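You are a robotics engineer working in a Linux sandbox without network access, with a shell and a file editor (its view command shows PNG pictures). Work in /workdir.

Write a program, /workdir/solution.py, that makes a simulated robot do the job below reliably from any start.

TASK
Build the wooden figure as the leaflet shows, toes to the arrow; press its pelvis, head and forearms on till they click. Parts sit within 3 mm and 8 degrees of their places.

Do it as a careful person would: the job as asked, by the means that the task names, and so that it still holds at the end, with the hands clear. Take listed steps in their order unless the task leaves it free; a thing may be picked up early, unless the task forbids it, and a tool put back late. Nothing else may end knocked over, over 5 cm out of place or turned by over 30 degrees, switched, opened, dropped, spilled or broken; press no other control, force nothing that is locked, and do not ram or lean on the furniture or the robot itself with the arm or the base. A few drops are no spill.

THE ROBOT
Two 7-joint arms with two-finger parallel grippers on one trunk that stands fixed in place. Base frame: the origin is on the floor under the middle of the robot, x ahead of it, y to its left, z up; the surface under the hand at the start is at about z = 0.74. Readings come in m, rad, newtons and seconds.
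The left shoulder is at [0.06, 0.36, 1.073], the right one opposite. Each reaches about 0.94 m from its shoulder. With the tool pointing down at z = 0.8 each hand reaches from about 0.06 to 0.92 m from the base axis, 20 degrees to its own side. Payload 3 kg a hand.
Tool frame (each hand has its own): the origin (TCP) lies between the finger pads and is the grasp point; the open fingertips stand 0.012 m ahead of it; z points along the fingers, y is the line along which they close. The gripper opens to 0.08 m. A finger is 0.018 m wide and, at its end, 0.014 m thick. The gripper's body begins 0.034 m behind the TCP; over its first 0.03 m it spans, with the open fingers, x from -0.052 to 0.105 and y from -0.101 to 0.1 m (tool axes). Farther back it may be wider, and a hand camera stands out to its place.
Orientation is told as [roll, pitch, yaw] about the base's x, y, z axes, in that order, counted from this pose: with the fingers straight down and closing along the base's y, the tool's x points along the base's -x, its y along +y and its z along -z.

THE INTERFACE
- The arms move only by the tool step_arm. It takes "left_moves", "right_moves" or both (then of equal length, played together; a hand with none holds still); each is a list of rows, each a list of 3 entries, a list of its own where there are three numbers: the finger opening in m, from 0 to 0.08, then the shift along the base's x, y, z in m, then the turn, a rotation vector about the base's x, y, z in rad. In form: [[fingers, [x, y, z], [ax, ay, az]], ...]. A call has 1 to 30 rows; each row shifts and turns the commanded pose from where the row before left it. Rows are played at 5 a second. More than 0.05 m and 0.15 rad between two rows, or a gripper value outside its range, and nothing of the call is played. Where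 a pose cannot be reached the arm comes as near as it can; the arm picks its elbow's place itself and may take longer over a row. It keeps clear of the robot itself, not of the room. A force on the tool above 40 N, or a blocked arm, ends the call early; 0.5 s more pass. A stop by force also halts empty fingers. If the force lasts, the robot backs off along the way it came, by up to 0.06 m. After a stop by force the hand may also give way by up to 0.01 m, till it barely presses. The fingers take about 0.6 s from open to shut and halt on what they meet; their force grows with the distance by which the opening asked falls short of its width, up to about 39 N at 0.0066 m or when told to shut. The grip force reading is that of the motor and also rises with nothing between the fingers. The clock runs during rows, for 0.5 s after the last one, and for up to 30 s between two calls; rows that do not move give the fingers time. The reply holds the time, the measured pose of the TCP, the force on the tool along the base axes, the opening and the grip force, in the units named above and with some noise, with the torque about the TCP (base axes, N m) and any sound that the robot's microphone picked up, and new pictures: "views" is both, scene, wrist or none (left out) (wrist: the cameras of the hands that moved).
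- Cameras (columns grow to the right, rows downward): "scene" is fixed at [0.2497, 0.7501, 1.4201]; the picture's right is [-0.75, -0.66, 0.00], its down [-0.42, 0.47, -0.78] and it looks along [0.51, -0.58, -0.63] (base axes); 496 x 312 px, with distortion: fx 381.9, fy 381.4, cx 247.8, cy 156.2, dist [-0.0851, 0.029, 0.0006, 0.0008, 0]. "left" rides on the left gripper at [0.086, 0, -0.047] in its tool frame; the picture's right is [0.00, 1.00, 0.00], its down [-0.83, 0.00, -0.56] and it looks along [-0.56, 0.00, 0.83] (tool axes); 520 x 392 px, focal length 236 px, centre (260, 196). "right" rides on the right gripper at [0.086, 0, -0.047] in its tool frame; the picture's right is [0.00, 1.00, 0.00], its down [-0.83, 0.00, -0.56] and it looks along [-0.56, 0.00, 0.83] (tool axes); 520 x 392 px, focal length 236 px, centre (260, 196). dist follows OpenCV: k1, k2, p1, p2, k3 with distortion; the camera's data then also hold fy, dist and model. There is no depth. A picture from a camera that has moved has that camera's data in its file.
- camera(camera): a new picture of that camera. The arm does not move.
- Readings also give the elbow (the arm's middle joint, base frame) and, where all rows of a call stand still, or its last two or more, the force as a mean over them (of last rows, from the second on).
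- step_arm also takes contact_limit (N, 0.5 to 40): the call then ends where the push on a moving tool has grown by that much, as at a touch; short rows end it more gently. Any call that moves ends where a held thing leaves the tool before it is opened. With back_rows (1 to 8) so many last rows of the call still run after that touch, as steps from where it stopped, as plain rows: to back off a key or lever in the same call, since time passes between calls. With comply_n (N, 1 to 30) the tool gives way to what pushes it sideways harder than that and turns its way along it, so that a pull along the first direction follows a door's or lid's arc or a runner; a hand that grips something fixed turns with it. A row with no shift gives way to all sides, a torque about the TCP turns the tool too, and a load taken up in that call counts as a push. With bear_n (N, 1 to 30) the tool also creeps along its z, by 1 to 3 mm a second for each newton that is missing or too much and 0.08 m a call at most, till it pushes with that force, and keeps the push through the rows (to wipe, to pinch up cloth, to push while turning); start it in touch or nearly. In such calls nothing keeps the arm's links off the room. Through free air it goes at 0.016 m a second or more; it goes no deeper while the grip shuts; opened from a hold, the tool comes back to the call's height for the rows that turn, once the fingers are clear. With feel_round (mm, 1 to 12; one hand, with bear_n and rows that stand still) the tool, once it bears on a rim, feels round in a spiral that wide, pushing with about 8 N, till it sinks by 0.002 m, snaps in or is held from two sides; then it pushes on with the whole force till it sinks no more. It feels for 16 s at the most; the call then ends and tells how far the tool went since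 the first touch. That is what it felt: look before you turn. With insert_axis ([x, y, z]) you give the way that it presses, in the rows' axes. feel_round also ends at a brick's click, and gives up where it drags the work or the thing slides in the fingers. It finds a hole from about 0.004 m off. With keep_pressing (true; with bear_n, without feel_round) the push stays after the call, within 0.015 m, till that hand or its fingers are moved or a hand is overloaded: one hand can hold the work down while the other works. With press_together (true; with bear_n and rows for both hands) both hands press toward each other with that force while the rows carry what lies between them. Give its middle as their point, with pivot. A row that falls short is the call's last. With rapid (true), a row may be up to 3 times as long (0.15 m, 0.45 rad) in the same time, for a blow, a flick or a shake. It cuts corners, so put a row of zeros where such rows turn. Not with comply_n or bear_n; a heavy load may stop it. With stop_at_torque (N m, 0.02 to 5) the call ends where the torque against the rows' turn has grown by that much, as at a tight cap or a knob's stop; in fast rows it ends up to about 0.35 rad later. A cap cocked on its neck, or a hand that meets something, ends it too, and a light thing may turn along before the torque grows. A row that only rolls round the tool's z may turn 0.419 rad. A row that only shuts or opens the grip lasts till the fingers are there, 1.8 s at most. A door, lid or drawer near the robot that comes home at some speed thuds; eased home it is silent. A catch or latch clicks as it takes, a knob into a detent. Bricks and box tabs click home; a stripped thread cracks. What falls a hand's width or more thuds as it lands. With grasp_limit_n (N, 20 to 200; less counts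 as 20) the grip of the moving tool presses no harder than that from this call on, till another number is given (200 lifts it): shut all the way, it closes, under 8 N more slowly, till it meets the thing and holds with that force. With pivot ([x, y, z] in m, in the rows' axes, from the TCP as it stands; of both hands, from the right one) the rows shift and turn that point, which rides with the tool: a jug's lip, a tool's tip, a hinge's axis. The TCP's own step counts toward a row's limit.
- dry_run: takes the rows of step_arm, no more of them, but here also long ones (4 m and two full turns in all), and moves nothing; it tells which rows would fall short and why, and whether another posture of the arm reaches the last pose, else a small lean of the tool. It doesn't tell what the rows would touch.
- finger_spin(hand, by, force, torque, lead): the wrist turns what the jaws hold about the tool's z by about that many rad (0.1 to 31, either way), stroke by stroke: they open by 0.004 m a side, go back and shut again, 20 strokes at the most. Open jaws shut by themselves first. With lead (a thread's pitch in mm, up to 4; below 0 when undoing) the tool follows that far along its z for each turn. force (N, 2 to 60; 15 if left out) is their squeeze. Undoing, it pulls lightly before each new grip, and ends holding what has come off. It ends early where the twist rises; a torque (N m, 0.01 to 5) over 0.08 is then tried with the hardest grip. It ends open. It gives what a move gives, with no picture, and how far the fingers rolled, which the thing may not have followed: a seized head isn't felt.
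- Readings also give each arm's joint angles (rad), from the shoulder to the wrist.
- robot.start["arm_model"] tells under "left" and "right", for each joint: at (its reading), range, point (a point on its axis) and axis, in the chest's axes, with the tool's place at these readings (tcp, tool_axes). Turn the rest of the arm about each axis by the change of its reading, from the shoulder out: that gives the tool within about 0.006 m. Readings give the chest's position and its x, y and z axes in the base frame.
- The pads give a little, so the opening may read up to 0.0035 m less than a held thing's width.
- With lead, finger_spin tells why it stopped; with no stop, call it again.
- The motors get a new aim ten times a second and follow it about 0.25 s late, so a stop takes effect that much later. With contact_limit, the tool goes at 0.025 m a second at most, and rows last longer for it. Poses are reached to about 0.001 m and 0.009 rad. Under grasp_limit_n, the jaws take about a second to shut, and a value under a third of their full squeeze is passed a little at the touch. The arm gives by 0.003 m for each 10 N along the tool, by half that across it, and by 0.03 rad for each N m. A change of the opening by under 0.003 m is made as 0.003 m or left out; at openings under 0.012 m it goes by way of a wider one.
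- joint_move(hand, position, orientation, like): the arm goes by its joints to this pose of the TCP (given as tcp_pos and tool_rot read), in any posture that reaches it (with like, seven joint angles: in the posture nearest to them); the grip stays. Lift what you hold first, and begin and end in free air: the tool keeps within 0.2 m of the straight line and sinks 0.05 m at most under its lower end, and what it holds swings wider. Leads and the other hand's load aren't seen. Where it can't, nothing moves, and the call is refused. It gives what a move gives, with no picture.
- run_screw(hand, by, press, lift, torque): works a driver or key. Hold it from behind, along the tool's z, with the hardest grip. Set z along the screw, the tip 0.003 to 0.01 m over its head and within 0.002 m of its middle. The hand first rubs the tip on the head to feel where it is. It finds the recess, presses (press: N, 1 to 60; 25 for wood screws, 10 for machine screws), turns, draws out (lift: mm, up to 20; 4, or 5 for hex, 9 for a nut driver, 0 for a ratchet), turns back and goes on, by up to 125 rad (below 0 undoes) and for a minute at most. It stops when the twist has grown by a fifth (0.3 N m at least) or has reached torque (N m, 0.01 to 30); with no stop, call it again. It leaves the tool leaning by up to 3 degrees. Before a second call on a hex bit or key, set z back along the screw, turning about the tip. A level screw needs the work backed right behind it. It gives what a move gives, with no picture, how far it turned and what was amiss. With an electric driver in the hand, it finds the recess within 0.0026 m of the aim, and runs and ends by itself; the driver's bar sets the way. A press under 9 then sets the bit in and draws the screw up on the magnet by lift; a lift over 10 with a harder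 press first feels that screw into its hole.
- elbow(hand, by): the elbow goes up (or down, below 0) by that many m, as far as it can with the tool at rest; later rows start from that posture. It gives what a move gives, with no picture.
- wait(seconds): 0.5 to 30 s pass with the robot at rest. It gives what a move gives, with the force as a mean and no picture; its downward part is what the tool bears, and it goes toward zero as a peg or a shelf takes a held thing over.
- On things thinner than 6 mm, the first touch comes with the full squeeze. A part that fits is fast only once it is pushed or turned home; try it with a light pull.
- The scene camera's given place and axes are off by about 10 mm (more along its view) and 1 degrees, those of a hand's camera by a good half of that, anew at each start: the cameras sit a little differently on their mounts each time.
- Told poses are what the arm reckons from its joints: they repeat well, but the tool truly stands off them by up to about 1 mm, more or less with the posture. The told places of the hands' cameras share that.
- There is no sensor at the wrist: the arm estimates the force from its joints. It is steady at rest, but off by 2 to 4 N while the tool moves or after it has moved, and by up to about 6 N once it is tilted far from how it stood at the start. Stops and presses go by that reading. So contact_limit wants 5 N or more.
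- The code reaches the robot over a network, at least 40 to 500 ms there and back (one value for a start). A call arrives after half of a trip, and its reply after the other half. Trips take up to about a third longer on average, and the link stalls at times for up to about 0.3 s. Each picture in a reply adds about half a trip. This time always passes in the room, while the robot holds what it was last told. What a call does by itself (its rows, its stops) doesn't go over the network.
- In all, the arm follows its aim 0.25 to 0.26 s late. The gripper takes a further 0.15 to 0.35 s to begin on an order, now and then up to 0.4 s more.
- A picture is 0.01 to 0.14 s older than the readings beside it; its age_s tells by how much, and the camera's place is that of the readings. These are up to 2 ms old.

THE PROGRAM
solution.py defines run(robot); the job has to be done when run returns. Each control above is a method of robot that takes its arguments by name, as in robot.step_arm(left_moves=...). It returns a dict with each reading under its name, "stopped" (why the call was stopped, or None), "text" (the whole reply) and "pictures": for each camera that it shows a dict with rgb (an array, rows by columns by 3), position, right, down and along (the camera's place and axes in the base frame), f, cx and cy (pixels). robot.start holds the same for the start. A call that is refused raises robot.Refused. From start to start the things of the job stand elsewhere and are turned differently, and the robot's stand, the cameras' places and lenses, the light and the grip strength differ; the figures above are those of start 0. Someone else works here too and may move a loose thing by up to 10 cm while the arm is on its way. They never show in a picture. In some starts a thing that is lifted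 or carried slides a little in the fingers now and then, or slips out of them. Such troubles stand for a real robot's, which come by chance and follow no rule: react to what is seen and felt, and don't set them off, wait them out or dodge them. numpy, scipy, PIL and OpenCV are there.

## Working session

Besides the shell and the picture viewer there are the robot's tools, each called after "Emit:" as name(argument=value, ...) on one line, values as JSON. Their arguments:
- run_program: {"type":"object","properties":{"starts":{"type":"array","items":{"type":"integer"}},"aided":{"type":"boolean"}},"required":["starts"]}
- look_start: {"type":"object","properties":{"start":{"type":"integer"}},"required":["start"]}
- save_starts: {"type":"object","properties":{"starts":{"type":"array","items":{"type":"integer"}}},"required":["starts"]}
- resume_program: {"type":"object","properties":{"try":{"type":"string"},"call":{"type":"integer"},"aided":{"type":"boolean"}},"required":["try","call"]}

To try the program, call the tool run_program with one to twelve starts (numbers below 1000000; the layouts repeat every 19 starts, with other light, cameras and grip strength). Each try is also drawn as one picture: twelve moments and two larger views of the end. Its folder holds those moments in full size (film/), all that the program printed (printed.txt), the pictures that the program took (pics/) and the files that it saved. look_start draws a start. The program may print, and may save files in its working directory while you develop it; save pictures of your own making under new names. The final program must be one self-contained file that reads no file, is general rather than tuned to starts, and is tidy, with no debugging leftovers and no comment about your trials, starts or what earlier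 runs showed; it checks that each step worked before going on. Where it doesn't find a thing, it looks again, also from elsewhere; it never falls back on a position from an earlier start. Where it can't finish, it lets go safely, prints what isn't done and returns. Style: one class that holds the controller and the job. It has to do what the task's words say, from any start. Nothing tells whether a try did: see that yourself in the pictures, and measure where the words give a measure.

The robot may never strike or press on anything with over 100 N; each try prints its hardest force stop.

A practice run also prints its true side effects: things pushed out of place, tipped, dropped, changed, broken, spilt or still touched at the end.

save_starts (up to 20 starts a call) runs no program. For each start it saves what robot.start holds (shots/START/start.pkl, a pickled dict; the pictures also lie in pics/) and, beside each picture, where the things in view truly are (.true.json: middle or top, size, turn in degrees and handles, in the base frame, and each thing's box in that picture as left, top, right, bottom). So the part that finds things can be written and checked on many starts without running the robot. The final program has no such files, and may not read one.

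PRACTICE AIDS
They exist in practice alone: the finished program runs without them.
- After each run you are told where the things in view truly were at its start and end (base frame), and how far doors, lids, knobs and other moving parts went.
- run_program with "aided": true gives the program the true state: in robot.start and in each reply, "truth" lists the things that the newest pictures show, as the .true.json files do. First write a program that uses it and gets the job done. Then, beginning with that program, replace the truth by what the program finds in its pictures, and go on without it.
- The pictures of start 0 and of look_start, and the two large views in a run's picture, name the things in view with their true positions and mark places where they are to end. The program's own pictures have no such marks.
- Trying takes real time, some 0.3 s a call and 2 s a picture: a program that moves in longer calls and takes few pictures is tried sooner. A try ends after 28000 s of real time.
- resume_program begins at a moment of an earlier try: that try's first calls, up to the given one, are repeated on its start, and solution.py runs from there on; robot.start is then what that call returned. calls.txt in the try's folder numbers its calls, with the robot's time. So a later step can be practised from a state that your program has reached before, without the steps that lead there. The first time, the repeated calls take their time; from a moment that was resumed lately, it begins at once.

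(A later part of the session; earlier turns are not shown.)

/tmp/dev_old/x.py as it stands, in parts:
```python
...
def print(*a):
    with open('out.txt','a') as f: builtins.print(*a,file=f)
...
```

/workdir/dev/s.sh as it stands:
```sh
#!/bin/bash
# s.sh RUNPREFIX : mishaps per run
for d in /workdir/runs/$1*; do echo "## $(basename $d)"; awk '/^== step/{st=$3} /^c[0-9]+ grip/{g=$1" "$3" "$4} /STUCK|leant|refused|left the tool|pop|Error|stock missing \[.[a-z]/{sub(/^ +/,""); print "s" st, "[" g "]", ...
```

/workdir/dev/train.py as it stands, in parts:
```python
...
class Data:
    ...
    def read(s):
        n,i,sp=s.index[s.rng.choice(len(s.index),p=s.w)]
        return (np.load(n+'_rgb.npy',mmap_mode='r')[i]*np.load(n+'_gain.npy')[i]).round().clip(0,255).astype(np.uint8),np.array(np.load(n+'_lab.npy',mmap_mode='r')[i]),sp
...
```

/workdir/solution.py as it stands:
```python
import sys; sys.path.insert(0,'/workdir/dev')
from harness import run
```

Emit:
run_program(starts=[124,125,126,127,128,129,130,131,132,133], aided=true)

```text
start 124: the program ran to its end; ended at 1347 s after 526 calls; force stops 0; side effects: none; picture: runs/048_start124/film.png
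truly, at the start (base frame, m): figure base middle [0.753, -0.004, 0.832], turned -93.0 degrees; figure foot middle [0.593, -0.062, 0.747], turned 28.0 degrees; figure shin middle [0.662, 0.122, 0.769], turned 47.0 degrees; knee ball middle [0.808, 0.138, 0.747], turned -176.0 degrees; figure thigh middle [0.671, 0.376, 0.777], turned -173.0 degrees; figure foot middle [0.766, 0.148, 0.747], turned -179.0 degrees; figure shin middle [0.556, 0.348, 0.769], turned 6.0 degrees; knee ball middle [0.795, 0.478, 0.747], turned 71.0 degrees; figure thigh middle [0.702, 0.173, 0.769], turned -120.0 degrees; waist ball middle [0.79, -0.321, 0.756], turned -114.0 degrees; figure chest middle [0.914, -0.126, 0.77], turned 35.0 degrees; figure neck middle [0.577, -0.207, 0.746], turned 40.0 degrees; upper arm middle [0.596, 0.152, 0.77], turned -134.0 degrees; upper arm middle [0.525, -0.128, 0.77], turned 7.0 degrees; figure pelvis middle [0.651, -0.169, 0.754], turned -147.0 degrees; figure head middle [0.728, -0.232, 0.761], turned -159.0 degrees
truly, at the end (base frame, m): figure base middle [0.603, 0.001, 0.832], turned -90.0 degrees; figure foot middle [0.591, 0.015, 0.769], turned -89.0 degrees; figure shin middle [0.603, -0.013, 0.806], turned 40.0 degrees; knee ball middle [0.603, -0.013, 0.842], turned 145.0 degrees; figure thigh middle [0.603, 0.015, 0.878], turned 125.0 degrees; figure foot middle [0.591, -0.012, 0.769], turned -92.0 degrees; figure shin middle [0.603, 0.015, 0.806], turned 8.0 degrees; knee ball middle [0.603, 0.015, 0.842], turned 18.0 degrees; figure thigh middle [0.603, -0.013, 0.878], turned -179.0 degrees; waist ball middle [0.603, 0.001, 0.948], turned -87.0 degrees; figure chest middle [0.603, 0.001, 0.986], turned 91.0 degrees; figure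 neck middle [0.603, 0.001, 1.014], turned 96.0 degrees; upper arm middle [0.602, 0.06, 1.022], turned -40.0 degrees; upper arm middle [0.604, -0.058, 1.022], turned -85.0 degrees; figure pelvis middle [0.603, 0.001, 0.971], turned 90.0 degrees; figure head middle [0.603, 0.001, 1.041], turned -101.0 degrees
The figure is built.
done 526 210 1347.0

start 125: the program ran to its end; ended at 1302 s after 516 calls; force stops 0; side effects: none; picture: runs/048_start125/film.png
truly, at the start (base frame, m): figure base middle [0.672, -0.025, 0.832], turned 104.0 degrees; figure foot middle [0.523, 0.238, 0.747], turned 148.0 degrees; figure shin middle [0.666, 0.444, 0.769], turned 161.0 degrees; knee ball middle [0.76, 0.119, 0.747], turned 38.0 degrees; figure thigh middle [0.606, 0.376, 0.769], turned -17.0 degrees; figure foot middle [0.8, 0.033, 0.747], turned 75.0 degrees; figure shin middle [0.589, 0.206, 0.769], turned -43.0 degrees; knee ball middle [0.554, 0.166, 0.747], turned 175.0 degrees; figure thigh middle [0.64, 0.171, 0.769], turned 154.0 degrees; waist ball middle [0.891, -0.34, 0.748], turned -111.0 degrees; figure chest middle [0.929, -0.125, 0.77], turned -163.0 degrees; figure neck middle [0.797, -0.424, 0.746], turned -125.0 degrees; upper arm middle [0.851, -0.039, 0.77], turned -153.0 degrees; upper arm middle [0.619, -0.16, 0.778], turned 6.0 degrees; figure pelvis middle [0.686, -0.479, 0.75], turned -74.0 degrees; figure head middle [0.541, -0.314, 0.753], turned 131.0 degrees
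truly, at the end (base frame, m): figure base middle [0.603, 0.001, 0.832], turned -89.0 degrees; figure foot middle [0.591, -0.013, 0.769], turned -88.0 degrees; figure shin middle [0.603, 0.015, 0.806], turned 152.0 degrees; knee ball middle [0.603, -0.013, 0.842], turned 15.0 degrees; figure thigh middle [0.603, 0.015, 0.878], turned -31.0 degrees; figure foot middle [0.591, 0.014, 0.769], turned -90.0 degrees; figure shin middle [0.603, -0.013, 0.806], turned -43.0 degrees; knee ball middle [0.603, 0.015, 0.842], turned 158.0 degrees; figure thigh middle [0.603, -0.013, 0.878], turned 156.0 degrees; waist ball middle [0.603, 0.001, 0.948], turned -106.0 degrees; figure chest middle [0.603, 0.001, 0.986], turned 91.0 degrees; figure neck middle [0.604, 0.001, 1.014], turned -120.0 degrees; upper arm middle [0.604, -0.059, 1.022], turned 37.0 degrees; upper arm middle [0.602, 0.06, 1.022], turned -39.0 degrees; figure pelvis middle [0.603, 0.001, 0.971], turned 90.0 degrees; figure head middle [0.604, 0.001, 1.041], turned -95.0 degrees
The figure is built.
done 516 199 1301.8

start 126: the program ran to its end; ended at 1467 s after 638 calls; force stops 0; side effects: none; picture: runs/048_start126/film.png
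truly, at the start (base frame, m): figure base middle [0.719, 0.022, 0.832], turned 176.0 degrees; figure foot middle [0.643, 0.231, 0.747], turned 7.0 degrees; figure shin middle [0.845, 0.032, 0.769], turned -146.0 degrees; knee ball middle [0.723, 0.131, 0.747], turned 161.0 degrees; figure thigh middle [0.639, 0.166, 0.769], turned 137.0 degrees; figure foot middle [0.773, 0.436, 0.747], turned 20.0 degrees; figure shin middle [0.533, 0.235, 0.769], turned 154.0 degrees; knee ball middle [0.598, 0.301, 0.747], turned -24.0 degrees; figure thigh middle [0.61, 0.063, 0.769], turned 98.0 degrees; waist ball middle [0.665, -0.423, 0.748], turned -64.0 degrees; figure chest middle [0.861, -0.041, 0.77], turned 12.0 degrees; figure neck middle [0.568, -0.019, 0.746], turned 50.0 degrees; upper arm middle [0.747, -0.242, 0.778], turned 153.0 degrees; upper arm middle [0.864, -0.15, 0.77], turned 46.0 degrees; figure pelvis middle [0.784, -0.461, 0.75], turned 112.0 degrees; figure head middle [0.62, -0.12, 0.753], turned 157.0 degrees
truly, at the end (base frame, m): figure base middle [0.602, 0.001, 0.832], turned -90.0 degrees; figure foot middle [0.589, -0.013, 0.769], turned -89.0 degrees; figure shin middle [0.602, -0.013, 0.806], turned -179.0 degrees; knee ball middle [0.602, -0.013, 0.842], turned 113.0 degrees; figure thigh middle [0.602, -0.013, 0.878], turned 121.0 degrees; figure foot middle [0.589, 0.015, 0.769], turned -89.0 degrees; figure shin middle [0.602, 0.015, 0.806], turned -176.0 degrees; knee ball middle [0.602, 0.015, 0.842], turned -26.0 degrees; figure thigh middle [0.602, 0.015, 0.878], turned 131.0 degrees; waist ball middle [0.602, 0.0, 0.948], turned -48.0 degrees; figure chest middle [0.602, 0.001, 0.986], turned 89.0 degrees; figure neck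 middle [0.601, 0.001, 1.014], turned 116.0 degrees; upper arm middle [0.603, 0.06, 1.022], turned 67.0 degrees; upper arm middle [0.601, -0.058, 1.022], turned -11.0 degrees; figure pelvis middle [0.602, 0.001, 0.971], turned 90.0 degrees; figure head middle [0.602, 0.002, 1.041], turned 42.0 degrees
The figure is built.
done 638 253 1467.3

start 127: the program ran to its end; ended at 1237 s after 501 calls; force stops 0; side effects: none; picture: runs/048_start127/film.png
truly, at the start (base frame, m): figure base middle [0.775, -0.109, 0.832], turned 29.0 degrees; figure foot middle [0.58, -0.049, 0.747], turned -179.0 degrees; figure shin middle [0.422, 0.102, 0.769], turned 46.0 degrees; knee ball middle [0.537, 0.044, 0.747], turned 35.0 degrees; figure thigh middle [0.689, 0.348, 0.769], turned -19.0 degrees; figure foot middle [0.372, -0.009, 0.747], turned 168.0 degrees; figure shin middle [0.54, -0.045, 0.769], turned -155.0 degrees; knee ball middle [0.481, 0.137, 0.747], turned -102.0 degrees; figure thigh middle [0.376, 0.257, 0.769], turned 9.0 degrees; waist ball middle [0.65, 0.042, 0.748], turned 149.0 degrees; figure chest middle [0.38, -0.227, 0.77], turned 97.0 degrees; figure neck middle [0.674, -0.273, 0.746], turned -5.0 degrees; upper arm middle [0.558, -0.202, 0.77], turned -47.0 degrees; upper arm middle [0.704, -0.35, 0.77], turned 23.0 degrees; figure pelvis middle [0.549, -0.132, 0.75], turned -99.0 degrees; figure head middle [0.645, -0.52, 0.754], turned -100.0 degrees
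truly, at the end (base frame, m): figure base middle [0.627, 0.0, 0.832], turned -92.0 degrees; figure foot middle [0.615, 0.015, 0.769], turned -95.0 degrees; figure shin middle [0.627, 0.015, 0.806], turned 83.0 degrees; knee ball middle [0.626, -0.014, 0.842], turned 1.0 degrees; figure thigh middle [0.627, 0.015, 0.878], turned -73.0 degrees; figure foot middle [0.614, -0.013, 0.769], turned -93.0 degrees; figure shin middle [0.626, -0.014, 0.806], turned 149.0 degrees; knee ball middle [0.627, 0.014, 0.842], turned 159.0 degrees; figure thigh middle [0.626, -0.013, 0.878], turned -74.0 degrees; waist ball middle [0.627, 0.0, 0.948], turned 140.0 degrees; figure chest middle [0.627, 0.001, 0.986], turned 87.0 degrees; figure neck middle [0.627, 0.0, 1.014], turned 39.0 degrees; upper arm middle [0.624, -0.059, 1.022], turned -151.0 degrees; upper arm middle [0.63, 0.06, 1.022], turned -39.0 degrees; figure pelvis middle [0.627, 0.0, 0.971], turned 88.0 degrees; figure head middle [0.627, 0.001, 1.041], turned 127.0 degrees
The figure is built.
done 501 196 1237.1

start 128: the program ran to its end; ended at 1204 s after 498 calls; force stops 0; side effects: none; picture: runs/048_start128/film.png
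truly, at the start (base frame, m): figure base middle [0.67, -0.167, 0.832], turned 163.0 degrees; figure foot middle [0.533, -0.012, 0.747], turned 154.0 degrees; figure shin middle [0.463, 0.094, 0.769], turned 115.0 degrees; knee ball middle [0.685, 0.165, 0.755], turned -38.0 degrees; figure thigh middle [0.439, 0.255, 0.769], turned -19.0 degrees; figure foot middle [0.607, 0.306, 0.747], turned -168.0 degrees; figure shin middle [0.484, -0.09, 0.769], turned 150.0 degrees; knee ball middle [0.547, 0.231, 0.747], turned -43.0 degrees; figure thigh middle [0.603, 0.36, 0.769], turned -104.0 degrees; waist ball middle [0.706, -0.301, 0.756], turned 179.0 degrees; figure chest middle [0.637, -0.485, 0.778], turned 85.0 degrees; figure neck middle [0.803, -0.144, 0.746], turned -58.0 degrees; upper arm middle [0.44, -0.287, 0.77], turned -31.0 degrees; upper arm middle [0.434, -0.081, 0.77], turned -71.0 degrees; figure pelvis middle [0.459, -0.42, 0.752], turned -62.0 degrees; figure head middle [0.794, -0.342, 0.753], turned -165.0 degrees
truly, at the end (base frame, m): figure base middle [0.605, -0.03, 0.832], turned -90.0 degrees; figure foot middle [0.593, -0.016, 0.769], turned -94.0 degrees; figure shin middle [0.606, -0.044, 0.806], turned 43.0 degrees; knee ball middle [0.605, -0.044, 0.842], turned -37.0 degrees; figure thigh middle [0.605, -0.044, 0.878], turned -27.0 degrees; figure foot middle [0.593, -0.044, 0.769], turned -92.0 degrees; figure shin middle [0.606, -0.016, 0.806], turned 98.0 degrees; knee ball middle [0.605, -0.016, 0.842], turned -72.0 degrees; figure thigh middle [0.606, -0.016, 0.878], turned -133.0 degrees; waist ball middle [0.606, -0.03, 0.948], turned 177.0 degrees; figure chest middle [0.606, -0.03, 0.986], turned 89.0 degrees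; figure neck middle [0.606, -0.03, 1.014], turned 45.0 degrees; upper arm middle [0.606, 0.029, 1.022], turned 141.0 degrees; upper arm middle [0.605, -0.09, 1.022], turned -104.0 degrees; figure pelvis middle [0.605, -0.03, 0.971], turned 88.0 degrees; figure head middle [0.605, -0.031, 1.041], turned 121.0 degrees
The figure is built.
done 498 198 1204.3

start 129: the program ran to its end; ended at 1154 s after 481 calls; force stops 0; side effects: none; picture: runs/048_start129/film.png
truly, at the start (base frame, m): figure base middle [0.665, -0.076, 0.832], turned 170.0 degrees; figure foot middle [0.552, 0.278, 0.747], turned 169.0 degrees; figure shin middle [0.742, 0.403, 0.769], turned 76.0 degrees; knee ball middle [0.774, 0.056, 0.747], turned 105.0 degrees; figure thigh middle [0.715, 0.046, 0.769], turned -114.0 degrees; figure foot middle [0.607, 0.059, 0.747], turned -111.0 degrees; figure shin middle [0.663, -0.203, 0.769], turned 122.0 degrees; knee ball middle [0.575, 0.119, 0.747], turned 35.0 degrees; figure thigh middle [0.645, 0.333, 0.769], turned -5.0 degrees; waist ball middle [0.848, -0.354, 0.756], turned -107.0 degrees; figure chest middle [0.828, -0.136, 0.77], turned -24.0 degrees; figure neck middle [0.595, -0.286, 0.746], turned 152.0 degrees; upper arm middle [0.609, -0.418, 0.77], turned 136.0 degrees; upper arm middle [0.842, -0.059, 0.77], turned -177.0 degrees; figure pelvis middle [0.816, -0.546, 0.754], turned -14.0 degrees; figure head middle [0.875, -0.484, 0.754], turned -74.0 degrees
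truly, at the end (base frame, m): figure base middle [0.602, 0.001, 0.832], turned -90.0 degrees; figure foot middle [0.59, 0.015, 0.769], turned -94.0 degrees; figure shin middle [0.602, 0.015, 0.806], turned 50.0 degrees; knee ball middle [0.602, -0.013, 0.842], turned 8.0 degrees; figure thigh middle [0.602, -0.013, 0.878], turned -165.0 degrees; figure foot middle [0.59, -0.013, 0.769], turned -89.0 degrees; figure shin middle [0.602, -0.013, 0.806], turned 159.0 degrees; knee ball middle [0.602, 0.015, 0.842], turned -50.0 degrees; figure thigh middle [0.602, 0.015, 0.878], turned -18.0 degrees; waist ball middle [0.602, 0.001, 0.948], turned -119.0 degrees; figure chest middle [0.602, 0.001, 0.986], turned 89.0 degrees; figure neck middle [0.602, 0.001, 1.014], turned -133.0 degrees; upper arm middle [0.601, -0.059, 1.022], turned 76.0 degrees; upper arm middle [0.603, 0.06, 1.022], turned 154.0 degrees; figure pelvis middle [0.602, 0.001, 0.971], turned 90.0 degrees; figure head middle [0.602, 0.001, 1.041], turned -165.0 degrees
The figure is built.
done 481 191 1153.7

start 130: the program ran to its end; ended at 1235 s after 489 calls; force stops 0; side effects: none; picture: runs/048_start130/film.png
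truly, at the start (base frame, m): figure base middle [0.671, -0.058, 0.832], turned -56.0 degrees; figure foot middle [0.8, 0.097, 0.747], turned 100.0 degrees; figure shin middle [0.591, 0.163, 0.769], turned 76.0 degrees; knee ball middle [0.635, 0.232, 0.747], turned -145.0 degrees; figure thigh middle [0.648, 0.117, 0.769], turned 44.0 degrees; figure foot middle [0.718, 0.374, 0.747], turned 143.0 degrees; figure shin middle [0.845, 0.261, 0.777], turned 28.0 degrees; knee ball middle [0.784, 0.424, 0.747], turned -74.0 degrees; figure thigh middle [0.764, 0.258, 0.777], turned 51.0 degrees; waist ball middle [0.809, -0.086, 0.748], turned 21.0 degrees; figure chest middle [0.899, -0.294, 0.778], turned -49.0 degrees; figure neck middle [0.757, -0.349, 0.754], turned 133.0 degrees; upper arm middle [0.65, -0.215, 0.77], turned -142.0 degrees; upper arm middle [0.862, -0.089, 0.77], turned 92.0 degrees; figure pelvis middle [0.791, -0.4, 0.763], turned -142.0 degrees; figure head middle [0.589, -0.227, 0.753], turned 133.0 degrees
truly, at the end (base frame, m): figure base middle [0.624, 0.0, 0.832], turned -90.0 degrees; figure foot middle [0.611, -0.015, 0.769], turned -85.0 degrees; figure shin middle [0.624, -0.014, 0.806], turned 50.0 degrees; knee ball middle [0.624, -0.014, 0.842], turned 139.0 degrees; figure thigh middle [0.624, -0.014, 0.878], turned 15.0 degrees; figure foot middle [0.611, 0.014, 0.769], turned -90.0 degrees; figure shin middle [0.624, 0.014, 0.806], turned -4.0 degrees; knee ball middle [0.624, 0.014, 0.842], turned -106.0 degrees; figure thigh middle [0.624, 0.014, 0.878], turned 40.0 degrees; waist ball middle [0.624, 0.0, 0.948], turned 0.0 degrees; figure chest middle [0.624, 0.0, 0.986], turned -91.0 degrees; figure neck middle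 [0.624, 0.0, 1.014], turned 138.0 degrees; upper arm middle [0.625, 0.059, 1.022], turned -5.0 degrees; upper arm middle [0.623, -0.059, 1.022], turned 4.0 degrees; figure pelvis middle [0.624, 0.0, 0.971], turned 90.0 degrees; figure head middle [0.624, 0.0, 1.041], turned 157.0 degrees
The figure is built.
done 489 188 1234.9

start 131: the program ran to its end; ended at 1199 s after 504 calls; force stops 0; side effects: none; picture: runs/048_start131/film.png
truly, at the start (base frame, m): figure base middle [0.563, -0.082, 0.832], turned -117.0 degrees; figure foot middle [0.785, -0.003, 0.747], turned 180.0 degrees; figure shin middle [0.491, 0.08, 0.769], turned 90.0 degrees; knee ball middle [0.757, 0.285, 0.747], turned -110.0 degrees; figure thigh middle [0.72, 0.331, 0.769], turned -169.0 degrees; figure foot middle [0.772, 0.096, 0.747], turned -174.0 degrees; figure shin middle [0.538, 0.328, 0.769], turned 119.0 degrees; knee ball middle [0.477, 0.151, 0.747], turned -142.0 degrees; figure thigh middle [0.537, 0.165, 0.777], turned 176.0 degrees; waist ball middle [0.721, -0.095, 0.748], turned -151.0 degrees; figure chest middle [0.682, -0.491, 0.77], turned -170.0 degrees; figure neck middle [0.755, -0.326, 0.754], turned -106.0 degrees; upper arm middle [0.698, -0.021, 0.77], turned 21.0 degrees; upper arm middle [0.94, -0.36, 0.77], turned 34.0 degrees; figure pelvis middle [0.531, -0.252, 0.753], turned 66.0 degrees; figure head middle [0.836, -0.159, 0.753], turned 147.0 degrees
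truly, at the end (base frame, m): figure base middle [0.604, 0.001, 0.832], turned -89.0 degrees; figure foot middle [0.592, -0.014, 0.769], turned -86.0 degrees; figure shin middle [0.604, -0.013, 0.806], turned 106.0 degrees; knee ball middle [0.604, 0.014, 0.842], turned 166.0 degrees; figure thigh middle [0.604, 0.014, 0.878], turned 162.0 degrees; figure foot middle [0.591, 0.014, 0.769], turned -90.0 degrees; figure shin middle [0.604, 0.014, 0.806], turned 135.0 degrees; knee ball middle [0.604, -0.014, 0.842], turned -179.0 degrees; figure thigh middle [0.604, -0.013, 0.878], turned 155.0 degrees; waist ball middle [0.604, 0.001, 0.948], turned -160.0 degrees; figure chest middle [0.604, 0.0, 0.986], turned -90.0 degrees; figure neck middle [0.604, 0.001, 1.014], turned -86.0 degrees; upper arm middle [0.604, 0.06, 1.022], turned -96.0 degrees; upper arm middle [0.604, -0.059, 1.022], turned -10.0 degrees; figure pelvis middle [0.604, 0.001, 0.971], turned 92.0 degrees; figure head middle [0.604, 0.0, 1.041], turned 112.0 degrees
The figure is built.
done 504 192 1199.0

start 132: the program ran to its end; ended at 1406 s after 575 calls; force stops 0; side effects: none; picture: runs/048_start132/film.png
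truly, at the start (base frame, m): figure base middle [0.574, 0.086, 0.832], turned -3.0 degrees; figure foot middle [0.513, 0.396, 0.747], turned -128.0 degrees; figure shin middle [0.553, 0.508, 0.769], turned 17.0 degrees; knee ball middle [0.841, 0.045, 0.747], turned -169.0 degrees; figure thigh middle [0.718, 0.378, 0.777], turned -133.0 degrees; figure foot middle [0.57, 0.253, 0.747], turned -102.0 degrees; figure shin middle [0.822, 0.13, 0.769], turned -47.0 degrees; knee ball middle [0.598, 0.414, 0.747], turned -16.0 degrees; figure thigh middle [0.488, 0.333, 0.769], turned -132.0 degrees; waist ball middle [0.569, -0.025, 0.748], turned -156.0 degrees; figure chest middle [0.747, -0.255, 0.778], turned 45.0 degrees; figure neck middle [0.593, -0.121, 0.746], turned 122.0 degrees; upper arm middle [0.61, -0.076, 0.77], turned 79.0 degrees; upper arm middle [0.654, -0.154, 0.778], turned 83.0 degrees; figure pelvis middle [0.724, 0.096, 0.75], turned -37.0 degrees; figure head middle [0.709, -0.062, 0.753], turned 118.0 degrees
truly, at the end (base frame, m): figure base middle [0.593, -0.003, 0.832], turned -89.0 degrees; figure foot middle [0.58, 0.01, 0.769], turned -88.0 degrees; figure shin middle [0.592, 0.011, 0.806], turned -157.0 degrees; knee ball middle [0.593, -0.017, 0.842], turned -24.0 degrees; figure thigh middle [0.592, 0.011, 0.878], turned 174.0 degrees; figure foot middle [0.58, -0.017, 0.769], turned -91.0 degrees; figure shin middle [0.593, -0.017, 0.806], turned -84.0 degrees; knee ball middle [0.592, 0.011, 0.842], turned -27.0 degrees; figure thigh middle [0.593, -0.017, 0.878], turned -134.0 degrees; waist ball middle [0.593, -0.003, 0.948], turned -89.0 degrees; figure chest middle [0.592, -0.003, 0.986], turned 91.0 degrees; figure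 neck middle [0.592, -0.003, 1.014], turned 92.0 degrees; upper arm middle [0.592, 0.056, 1.022], turned 175.0 degrees; upper arm middle [0.593, -0.063, 1.022], turned 25.0 degrees; figure pelvis middle [0.593, -0.003, 0.971], turned 91.0 degrees; figure head middle [0.592, -0.003, 1.041], turned -172.0 degrees
The figure is built.
done 575 225 1405.7

start 133: the program ran to its end; ended at 1318 s after 488 calls; force stops 0; side effects: none; picture: runs/048_start133/film.png
truly, at the start (base frame, m): figure base middle [0.88, 0.034, 0.832], turned -132.0 degrees; figure foot middle [0.578, 0.256, 0.747], turned -45.0 degrees; figure shin middle [0.674, 0.221, 0.769], turned -12.0 degrees; knee ball middle [0.665, 0.416, 0.747], turned -174.0 degrees; figure thigh middle [0.743, 0.311, 0.777], turned -125.0 degrees; figure foot middle [0.611, 0.089, 0.747], turned -109.0 degrees; figure shin middle [0.706, 0.111, 0.769], turned 148.0 degrees; knee ball middle [0.621, 0.189, 0.747], turned 153.0 degrees; figure thigh middle [0.677, 0.173, 0.769], turned 14.0 degrees; waist ball middle [0.818, 0.184, 0.748], turned -92.0 degrees; figure chest middle [0.565, -0.15, 0.77], turned 105.0 degrees; figure neck middle [0.532, -0.367, 0.746], turned 135.0 degrees; upper arm middle [0.714, 0.068, 0.77], turned 77.0 degrees; upper arm middle [0.754, -0.165, 0.778], turned 93.0 degrees; figure pelvis middle [0.556, -0.045, 0.75], turned 45.0 degrees; figure head middle [0.64, -0.382, 0.753], turned -5.0 degrees
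truly, at the end (base frame, m): figure base middle [0.602, 0.002, 0.832], turned -90.0 degrees; figure foot middle [0.59, -0.012, 0.769], turned -88.0 degrees; figure shin middle [0.603, 0.017, 0.806], turned -20.0 degrees; knee ball middle [0.602, 0.016, 0.842], turned 177.0 degrees; figure thigh middle [0.602, 0.017, 0.878], turned -144.0 degrees; figure foot middle [0.59, 0.015, 0.769], turned -87.0 degrees; figure shin middle [0.603, -0.011, 0.806], turned 152.0 degrees; knee ball middle [0.602, -0.012, 0.842], turned 157.0 degrees; figure thigh middle [0.602, -0.011, 0.878], turned -7.0 degrees; waist ball middle [0.603, 0.003, 0.948], turned -137.0 degrees; figure chest middle [0.602, 0.003, 0.986], turned 90.0 degrees; figure neck middle [0.603, 0.002, 1.014], turned -128.0 degrees; upper arm middle [0.602, 0.062, 1.022], turned -5.0 degrees; upper arm middle [0.603, -0.057, 1.022], turned 105.0 degrees; figure pelvis middle [0.602, 0.002, 0.971], turned 91.0 degrees; figure head middle [0.602, 0.002, 1.041], turned 118.0 degrees
The figure is built.
done 488 194 1317.8
```

```bash
cd /workdir/dev; ./s.sh 048 130 20; for r in 130 129 128 131; do echo $r; awk '/== step 28/{p=1} p' ../runs/048_start$r/out.txt | grep "foot angle\|nudge\|swing" | cut -c1-120; done
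```

```text
## 048_start124
1 s4 [c103 foot left] the fingers met something on their way to the foot @ grip
1 s4 [c111 foot left] the foot is not where it was @ lose
## 048_start125
## 048_start126
1 s2 [c98 foot left] the base is not where it was @ lose
1 s19 [c473 head right] the head can't be brought to its place in this grip @ way_to
## 048_start127
## 048_start128
1 s1 [c49 base right] the base has slid too far in the fingers @ check_grip
## 048_start129
## 048_start130
1 s23 [c408 forearm right] the forearm can't be brought to its place in this grip @ way_to
## 048_start131
1 s19 [c359 head right] the head can't be brought to its place in this grip @ way_to
## 048_start132
## 048_start133
130
   v183 foot angle 1.4 sh0.96/92 err[ 0.6 -0.6  0.7] tilt0/0 yaw-91/-90
   v185 foot angle 3.4 sh0.95/79 err[ 1.3 -0.7  0.4] tilt0/0 yaw-86/-85
129
   v181 foot angle 3.2 sh0.99/91 err[0.8 0.5 0.8] tilt0/0 yaw-93/-94
   v183 foot angle 0.3 sh0.91/80 err[ 0.9 -0.6  1. ] tilt0/0 yaw-90/-89
   swing 2.9
128
   v193 foot angle 3.2 sh0.96/81 err[ 1.2 -1.4  2.2] tilt0/0 yaw-94/-94
   v195 foot angle -0.5 sh0.86/64 err[ 1.1 -2.   2.5] tilt0/0 yaw-91/-92
131
   v187 foot angle 1.7 sh0.99/92 err[0.8 0.4 0.6] tilt0/0 yaw-90/-90
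   v189 foot angle 2.4 sh0.97/77 err[ 0.5 -0.6  0.6] tilt0/0 yaw-87/-86
```

```bash
cd /workdir; python3 dev/build.py; grep -n "#" solution.py | grep -v "^2[0-9][0-9][0-9]:\s*\"\|^2[1-9][0-9][0-9]:" | cut -c1-170; grep -n "open(\|print(\|pickle\|truth\|/workdir\|start [0-9]\|trial" solution.py | cut -c1-150 | head; python3 -m pyflakes solution.py 2>&1 | head; grep -n "^class \|^def run" solution.py; sed -n '/^def run/,+9p' solution.py | cut -c1-150; tail -3 solution.py | cut -c1-100; python3 - <<'EOF'
import ast,collections
src=open('/workdir/solution.py').read(); t=ast.parse(src)
defs=[n.name for n in ast.walk(t) if isinstance(n,ast.FunctionDef)]+[x.id for n in t.body if isinstance(n,ast.Assign) for tt in n.targets for x in ast.walk(tt) if isinstance(x,ast.Name)]
use=collections.Counter([n.id for n in ast.walk(t) if isinstance(n,ast.Name) and isinstance(n.ctx,ast.Load)]+[n.attr for n in ast.walk(t) if isinstance(n,ast.Attribute)])
print('unused',[d for d in defs if not use[d]])
print('dups',[k for k,v in collections.Counter(n.name for n in t.body if isinstance(n,ast.FunctionDef)).items() if v>1])
EOF
```

```text
2360 150455 147
23:# ---- poses and arm kinematics ----
115:# ---- shapes ----
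120:GLARE = 0.6  # Brightly lit wood may pass for the white print: this much of what seems print counts as wood.
257:# ---- tool poses ----
317:# ---- the pixel classifier ----
354:# ---- cameras and outlines ----
616:# ---- finding things ----
618:# The ways of their own that may point up when parts rest on the table; an overturned foot tips onto its instep.
622:# The patterns of pegs that the boards carry, in mm from a board's middle.
782:                # A foot seldom lies on its instep, and from afar it looks much the same either way up.
852:# Views of the table's left half: where the camera is, the spot that it looks at, and the way that the fingers point.
876:# ---- the plan of the figure ----
882:# Where each part is gripped: the point and the width in mm, the line of closing (None: any across the part), a cost.
902:# Grasps for want of better ones: by how much the closing fingers turn the part, and how far off its middle they take it.
904:# The ways of their own that may point up when parts are put down, with costs; the others stand or lie on any side.
905:# A foot may be let go aslant, so that it tips onto its sole or its side.
1014:    # ---- moving ----
1220:    # ---- seeing ----
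1456:    # ---- planning ----
1523:            # Held by a shoulder pin, it turns in the fingers too easily to be threaded.
1630:    # ---- handling ----
1810:    # ---- the figure ----
764:    trials = [(rough(kind, T), kind, T) for kind, T in expected]
768:        trials += [(rough(kind, T), kind, T) for kind in kinds for T in guesses(kind, place, np.arctan2(stretch[1], stretch[0]))]
769:    trials.sort(key=lambda trial: -trial[0])
771:    for score, kind, T in trials:
774:        if score > 0.55 * trials[0][0] > 0 and tried.count(way) < 2 and len(tried) < 16:
1806:                print(f"Mishap: {amiss}.")
2100:        print("\n".join(f"Not done: {words} ({amiss})." for words, amiss in undone.items() if amiss) or "The figure is built.")
python3.13: No module named pyflakes
982:class FigureBuilder:
2103:def run(robot):
def run(robot):
    FigureBuilder(robot).build()


# The pixel classifier: its channels at full, half and smaller scales, and its packed weights.
WIDTHS = (12, 18, 26)
WEIGHTS = """
000010RR90|NsC0{{SY43I;l!ga-h0o^Bsb!+{z}Z8ro}ELpY!7vVhBBbP#IwM0@<+`X^6I#@UEyG;IAoWe<FfXWUt8PSABb*-R4II$Egw60$Z@$eTj>8HjSg6vKjVBH6?
a!Lj;NbxUl)>hu`N~Jmh#2C$lMl09L5?G=Raj5)v29X%-A*qFRdSzt`Aqmn^N<RoBC$jqwh6H35SIzCiCCwYW#N1yzO$Gx@Bdh`8YT5S!otMe6<0@?m%%JUW_@CT`QMX+V
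DkRqRb6+>PZahb6&N&Q3R<E3JZRN)$Y@;HQGGVH%&Jo?Xco6ujmD21js}cNxlDRh@))J}elSvQjD}=lvJq~1(0MH=PGMaC$P{iL`cdzW4B~_9sh6{jjLS2B~G#I_78k2><
HD9g7L*dgY0CEZMI&z0R4%HFHTWz~fdn?Lhyh4$gu5ZG8ITb86{x`}c&kJMHwveBwwtH%pV0(^!!SKj%82ZS@v;q?e;5sj>Zqs@G
WUWCCq}<{56_1%EN^v1F6gB<zi~+s>|9VSS00
"""
unused ['__init__', 'NOTHING']
dups []
```

```bash
cd /workdir; ls; wc -l solution.py; cmp solution.py dev/built_047.py && echo same; grep -n "trials" dev/*.py | head
```

```text
dev
geo.py
lab
pics
runs
scenes
scenes_old
shots
solution.py
start0
v
2360 solution.py
same
dev/built_047.py:764:    trials = [(rough(kind, T), kind, T) for kind, T in expected]
dev/built_047.py:768:        trials += [(rough(kind, T), kind, T) for kind in kinds for T in guesses(kind, place, np.arctan2(stretch[1], stretch[0]))]
dev/built_047.py:769:    trials.sort(key=lambda trial: -trial[0])
dev/built_047.py:771:    for score, kind, T in trials:
dev/built_047.py:774:        if score > 0.55 * trials[0][0] > 0 and tried.count(way) < 2 and len(tried) < 16:
dev/find.py:151:    trials = [(rough(kind, T), kind, T) for kind, T in expected]
dev/find.py:155:        trials += [(rough(kind, T), kind, T) for kind in kinds for T in guesses(kind, place, np.arctan2(stretch[1], stretch[0]))]
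dev/find.py:156:    trials.sort(key=lambda trial: -trial[0])
dev/find.py:158:    for score, kind, T in trials:
dev/find.py:161:        if score > 0.55 * trials[0][0] > 0 and tried.count(way) < 2 and len(tried) < 16:
```

```bash
cd /workdir; sed -n 135,185p dev/find.py; grep -n "candidates" dev/find.py dev/sight.py dev/job.py | head
```

```text
    for upward in UPWARD[kind]:
        on_end = abs(unit(upward)[2]) > 0.9
        count = 1 if on_end and kind not in ("foot", "chest", "pelvis", "forearm") else 8 if kind in REVERSIBLE else 4
        for k in range(count):
            yield resting(kind, upward, heading + 2 * np.pi * k / count, place)


def identify(views, cloud, kinds, level, others, expected=()):
    """For a cloud of wooden points, each kind's best pose there and how well it explains the views."""
    middle = cloud.mean(0)
    views = nearest_views(views, middle, 4) or views
    others = [(pieces, T) for pieces, T in others if np.linalg.norm(T[:2, 3] - middle[:2]) < 0.2]
    radius = np.linalg.norm(cloud - middle, axis=1).max() + 0.015
    rough, fine = judge(views, middle, radius, radius / 20, others), judge(views, middle, radius, radius / 40, others)
    tree = cKDTree(cloud[:, :2])
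    thickest = cloud[max(tree.query_ball_point(cloud[:, :2], 0.018), key=len)]
    trials = [(rough(kind, T), kind, T) for kind, T in expected]
    for points in [thickest, cloud] if np.linalg.norm((thickest.mean(0) - middle)[:2]) > 0.005 else [cloud]:
        stretch = np.linalg.eigh(np.cov(points[:, :2].T))[1][:, 1]
        place = np.append(points.mean(0)[:2], level(points.mean(0)))
        trials += [(rough(kind, T), kind, T) for kind in kinds for T in guesses(kind, place, np.arctan2(stretch[1], stretch[0]))]
    trials.sort(key=lambda trial: -trial[0])
    found, tried = {}, []
    for score, kind, T in trials:
        lengthwise = T[:2, 1 if kind == "foot" else 2] @ stretch
        way = (kind, round(T[2, 2]), round(abs(lengthwise) if kind in REVERSIBLE else lengthwise))
        if score > 0.55 * trials[0][0] > 0 and tried.count(way) < 2 and len(tried) < 16:
            tried.append(way)
            T, share, _ = fit(kind, T, views, others, *leeway(T), search=0.006)
            if 0.95 < (T[2, 2] if kind == "foot" else abs(T[2, 2])) < 0.9999:
                T = frame(T[:3, 3], Z * T[2, 2], T[:3, 0])
                T, share, _ = fit(kind, T, views, others, *leeway(T), search=0.003)
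            score = fine(kind, T) * min(0.75 + 0.25 * share, 4 * share ** 2) * (1.03 if T[2, 2] > 0.99 else 1.0)
            if kind == "foot" and T[2, 2] < -0.8:
                # A foot seldom lies on its instep, and from afar it looks much the same either way up.
                score *= 0.98 if expected else 0.88
            found[kind] = max(found.get(kind, (-np.inf, T)), (score, T), key=lambda result: result[0])
    return found


def leeway(T):
    """How far a resting part's guessed pose may be off: little in height and tilt where it stands on end."""
    return ([0.004, 0.004, 0.001], [0.003, 0.003, 0.4]) if abs(T[2, 2]) > 0.995 else ([0.004, 0.004, 0.003], 0.25)


def wooden_clouds(views, level, low, high, bodies):
    """Clouds of points in a stretch of the table that look wooden in all views and belong to no known body."""
    xs, ys, zs = np.arange(low[0], high[0], 0.004), np.arange(low[1], high[1], 0.004), TABLE + np.arange(0.005, 0.08, 0.006)
    points = block(xs, ys, zs).reshape(len(xs), -1, 3)
    share, count = share_seen(views, [view.maps[WOOD] for view in views], points, 0.55)
    solid = (share > 0.72) & (count >= 2)
```

```bash
cd /workdir; export OPENBLAS_NUM_THREADS=1; sed -i '151,161{s/\btrials\b/candidates/g; s/lambda trial: -trial\[0\]/lambda candidate: -candidate[0]/}' dev/find.py; python3 dev/build.py; diff solution.py dev/built_047.py; cp solution.py dev/built_049.py; python3 -c "import solution; print('ok')"; ls dev/resume.txt dev/last.txt 2>&1
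```

```text
2360 150483 147
764c764
<     candidates = [(rough(kind, T), kind, T) for kind, T in expected]
---
>     trials = [(rough(kind, T), kind, T) for kind, T in expected]
768,769c768,769
<         candidates += [(rough(kind, T), kind, T) for kind in kinds for T in guesses(kind, place, np.arctan2(stretch[1], stretch[0]))]
<     candidates.sort(key=lambda candidate: -candidate[0])
---
>         trials += [(rough(kind, T), kind, T) for kind in kinds for T in guesses(kind, place, np.arctan2(stretch[1], stretch[0]))]
>     trials.sort(key=lambda trial: -trial[0])
771c771
<     for score, kind, T in candidates:
---
>     for score, kind, T in trials:
774c774
<         if score > 0.55 * candidates[0][0] > 0 and tried.count(way) < 2 and len(tried) < 16:
---
>         if score > 0.55 * trials[0][0] > 0 and tried.count(way) < 2 and len(tried) < 16:
ok
ls: cannot access 'dev/resume.txt': No such file or directory
ls: cannot access 'dev/last.txt': No such file or directory
```

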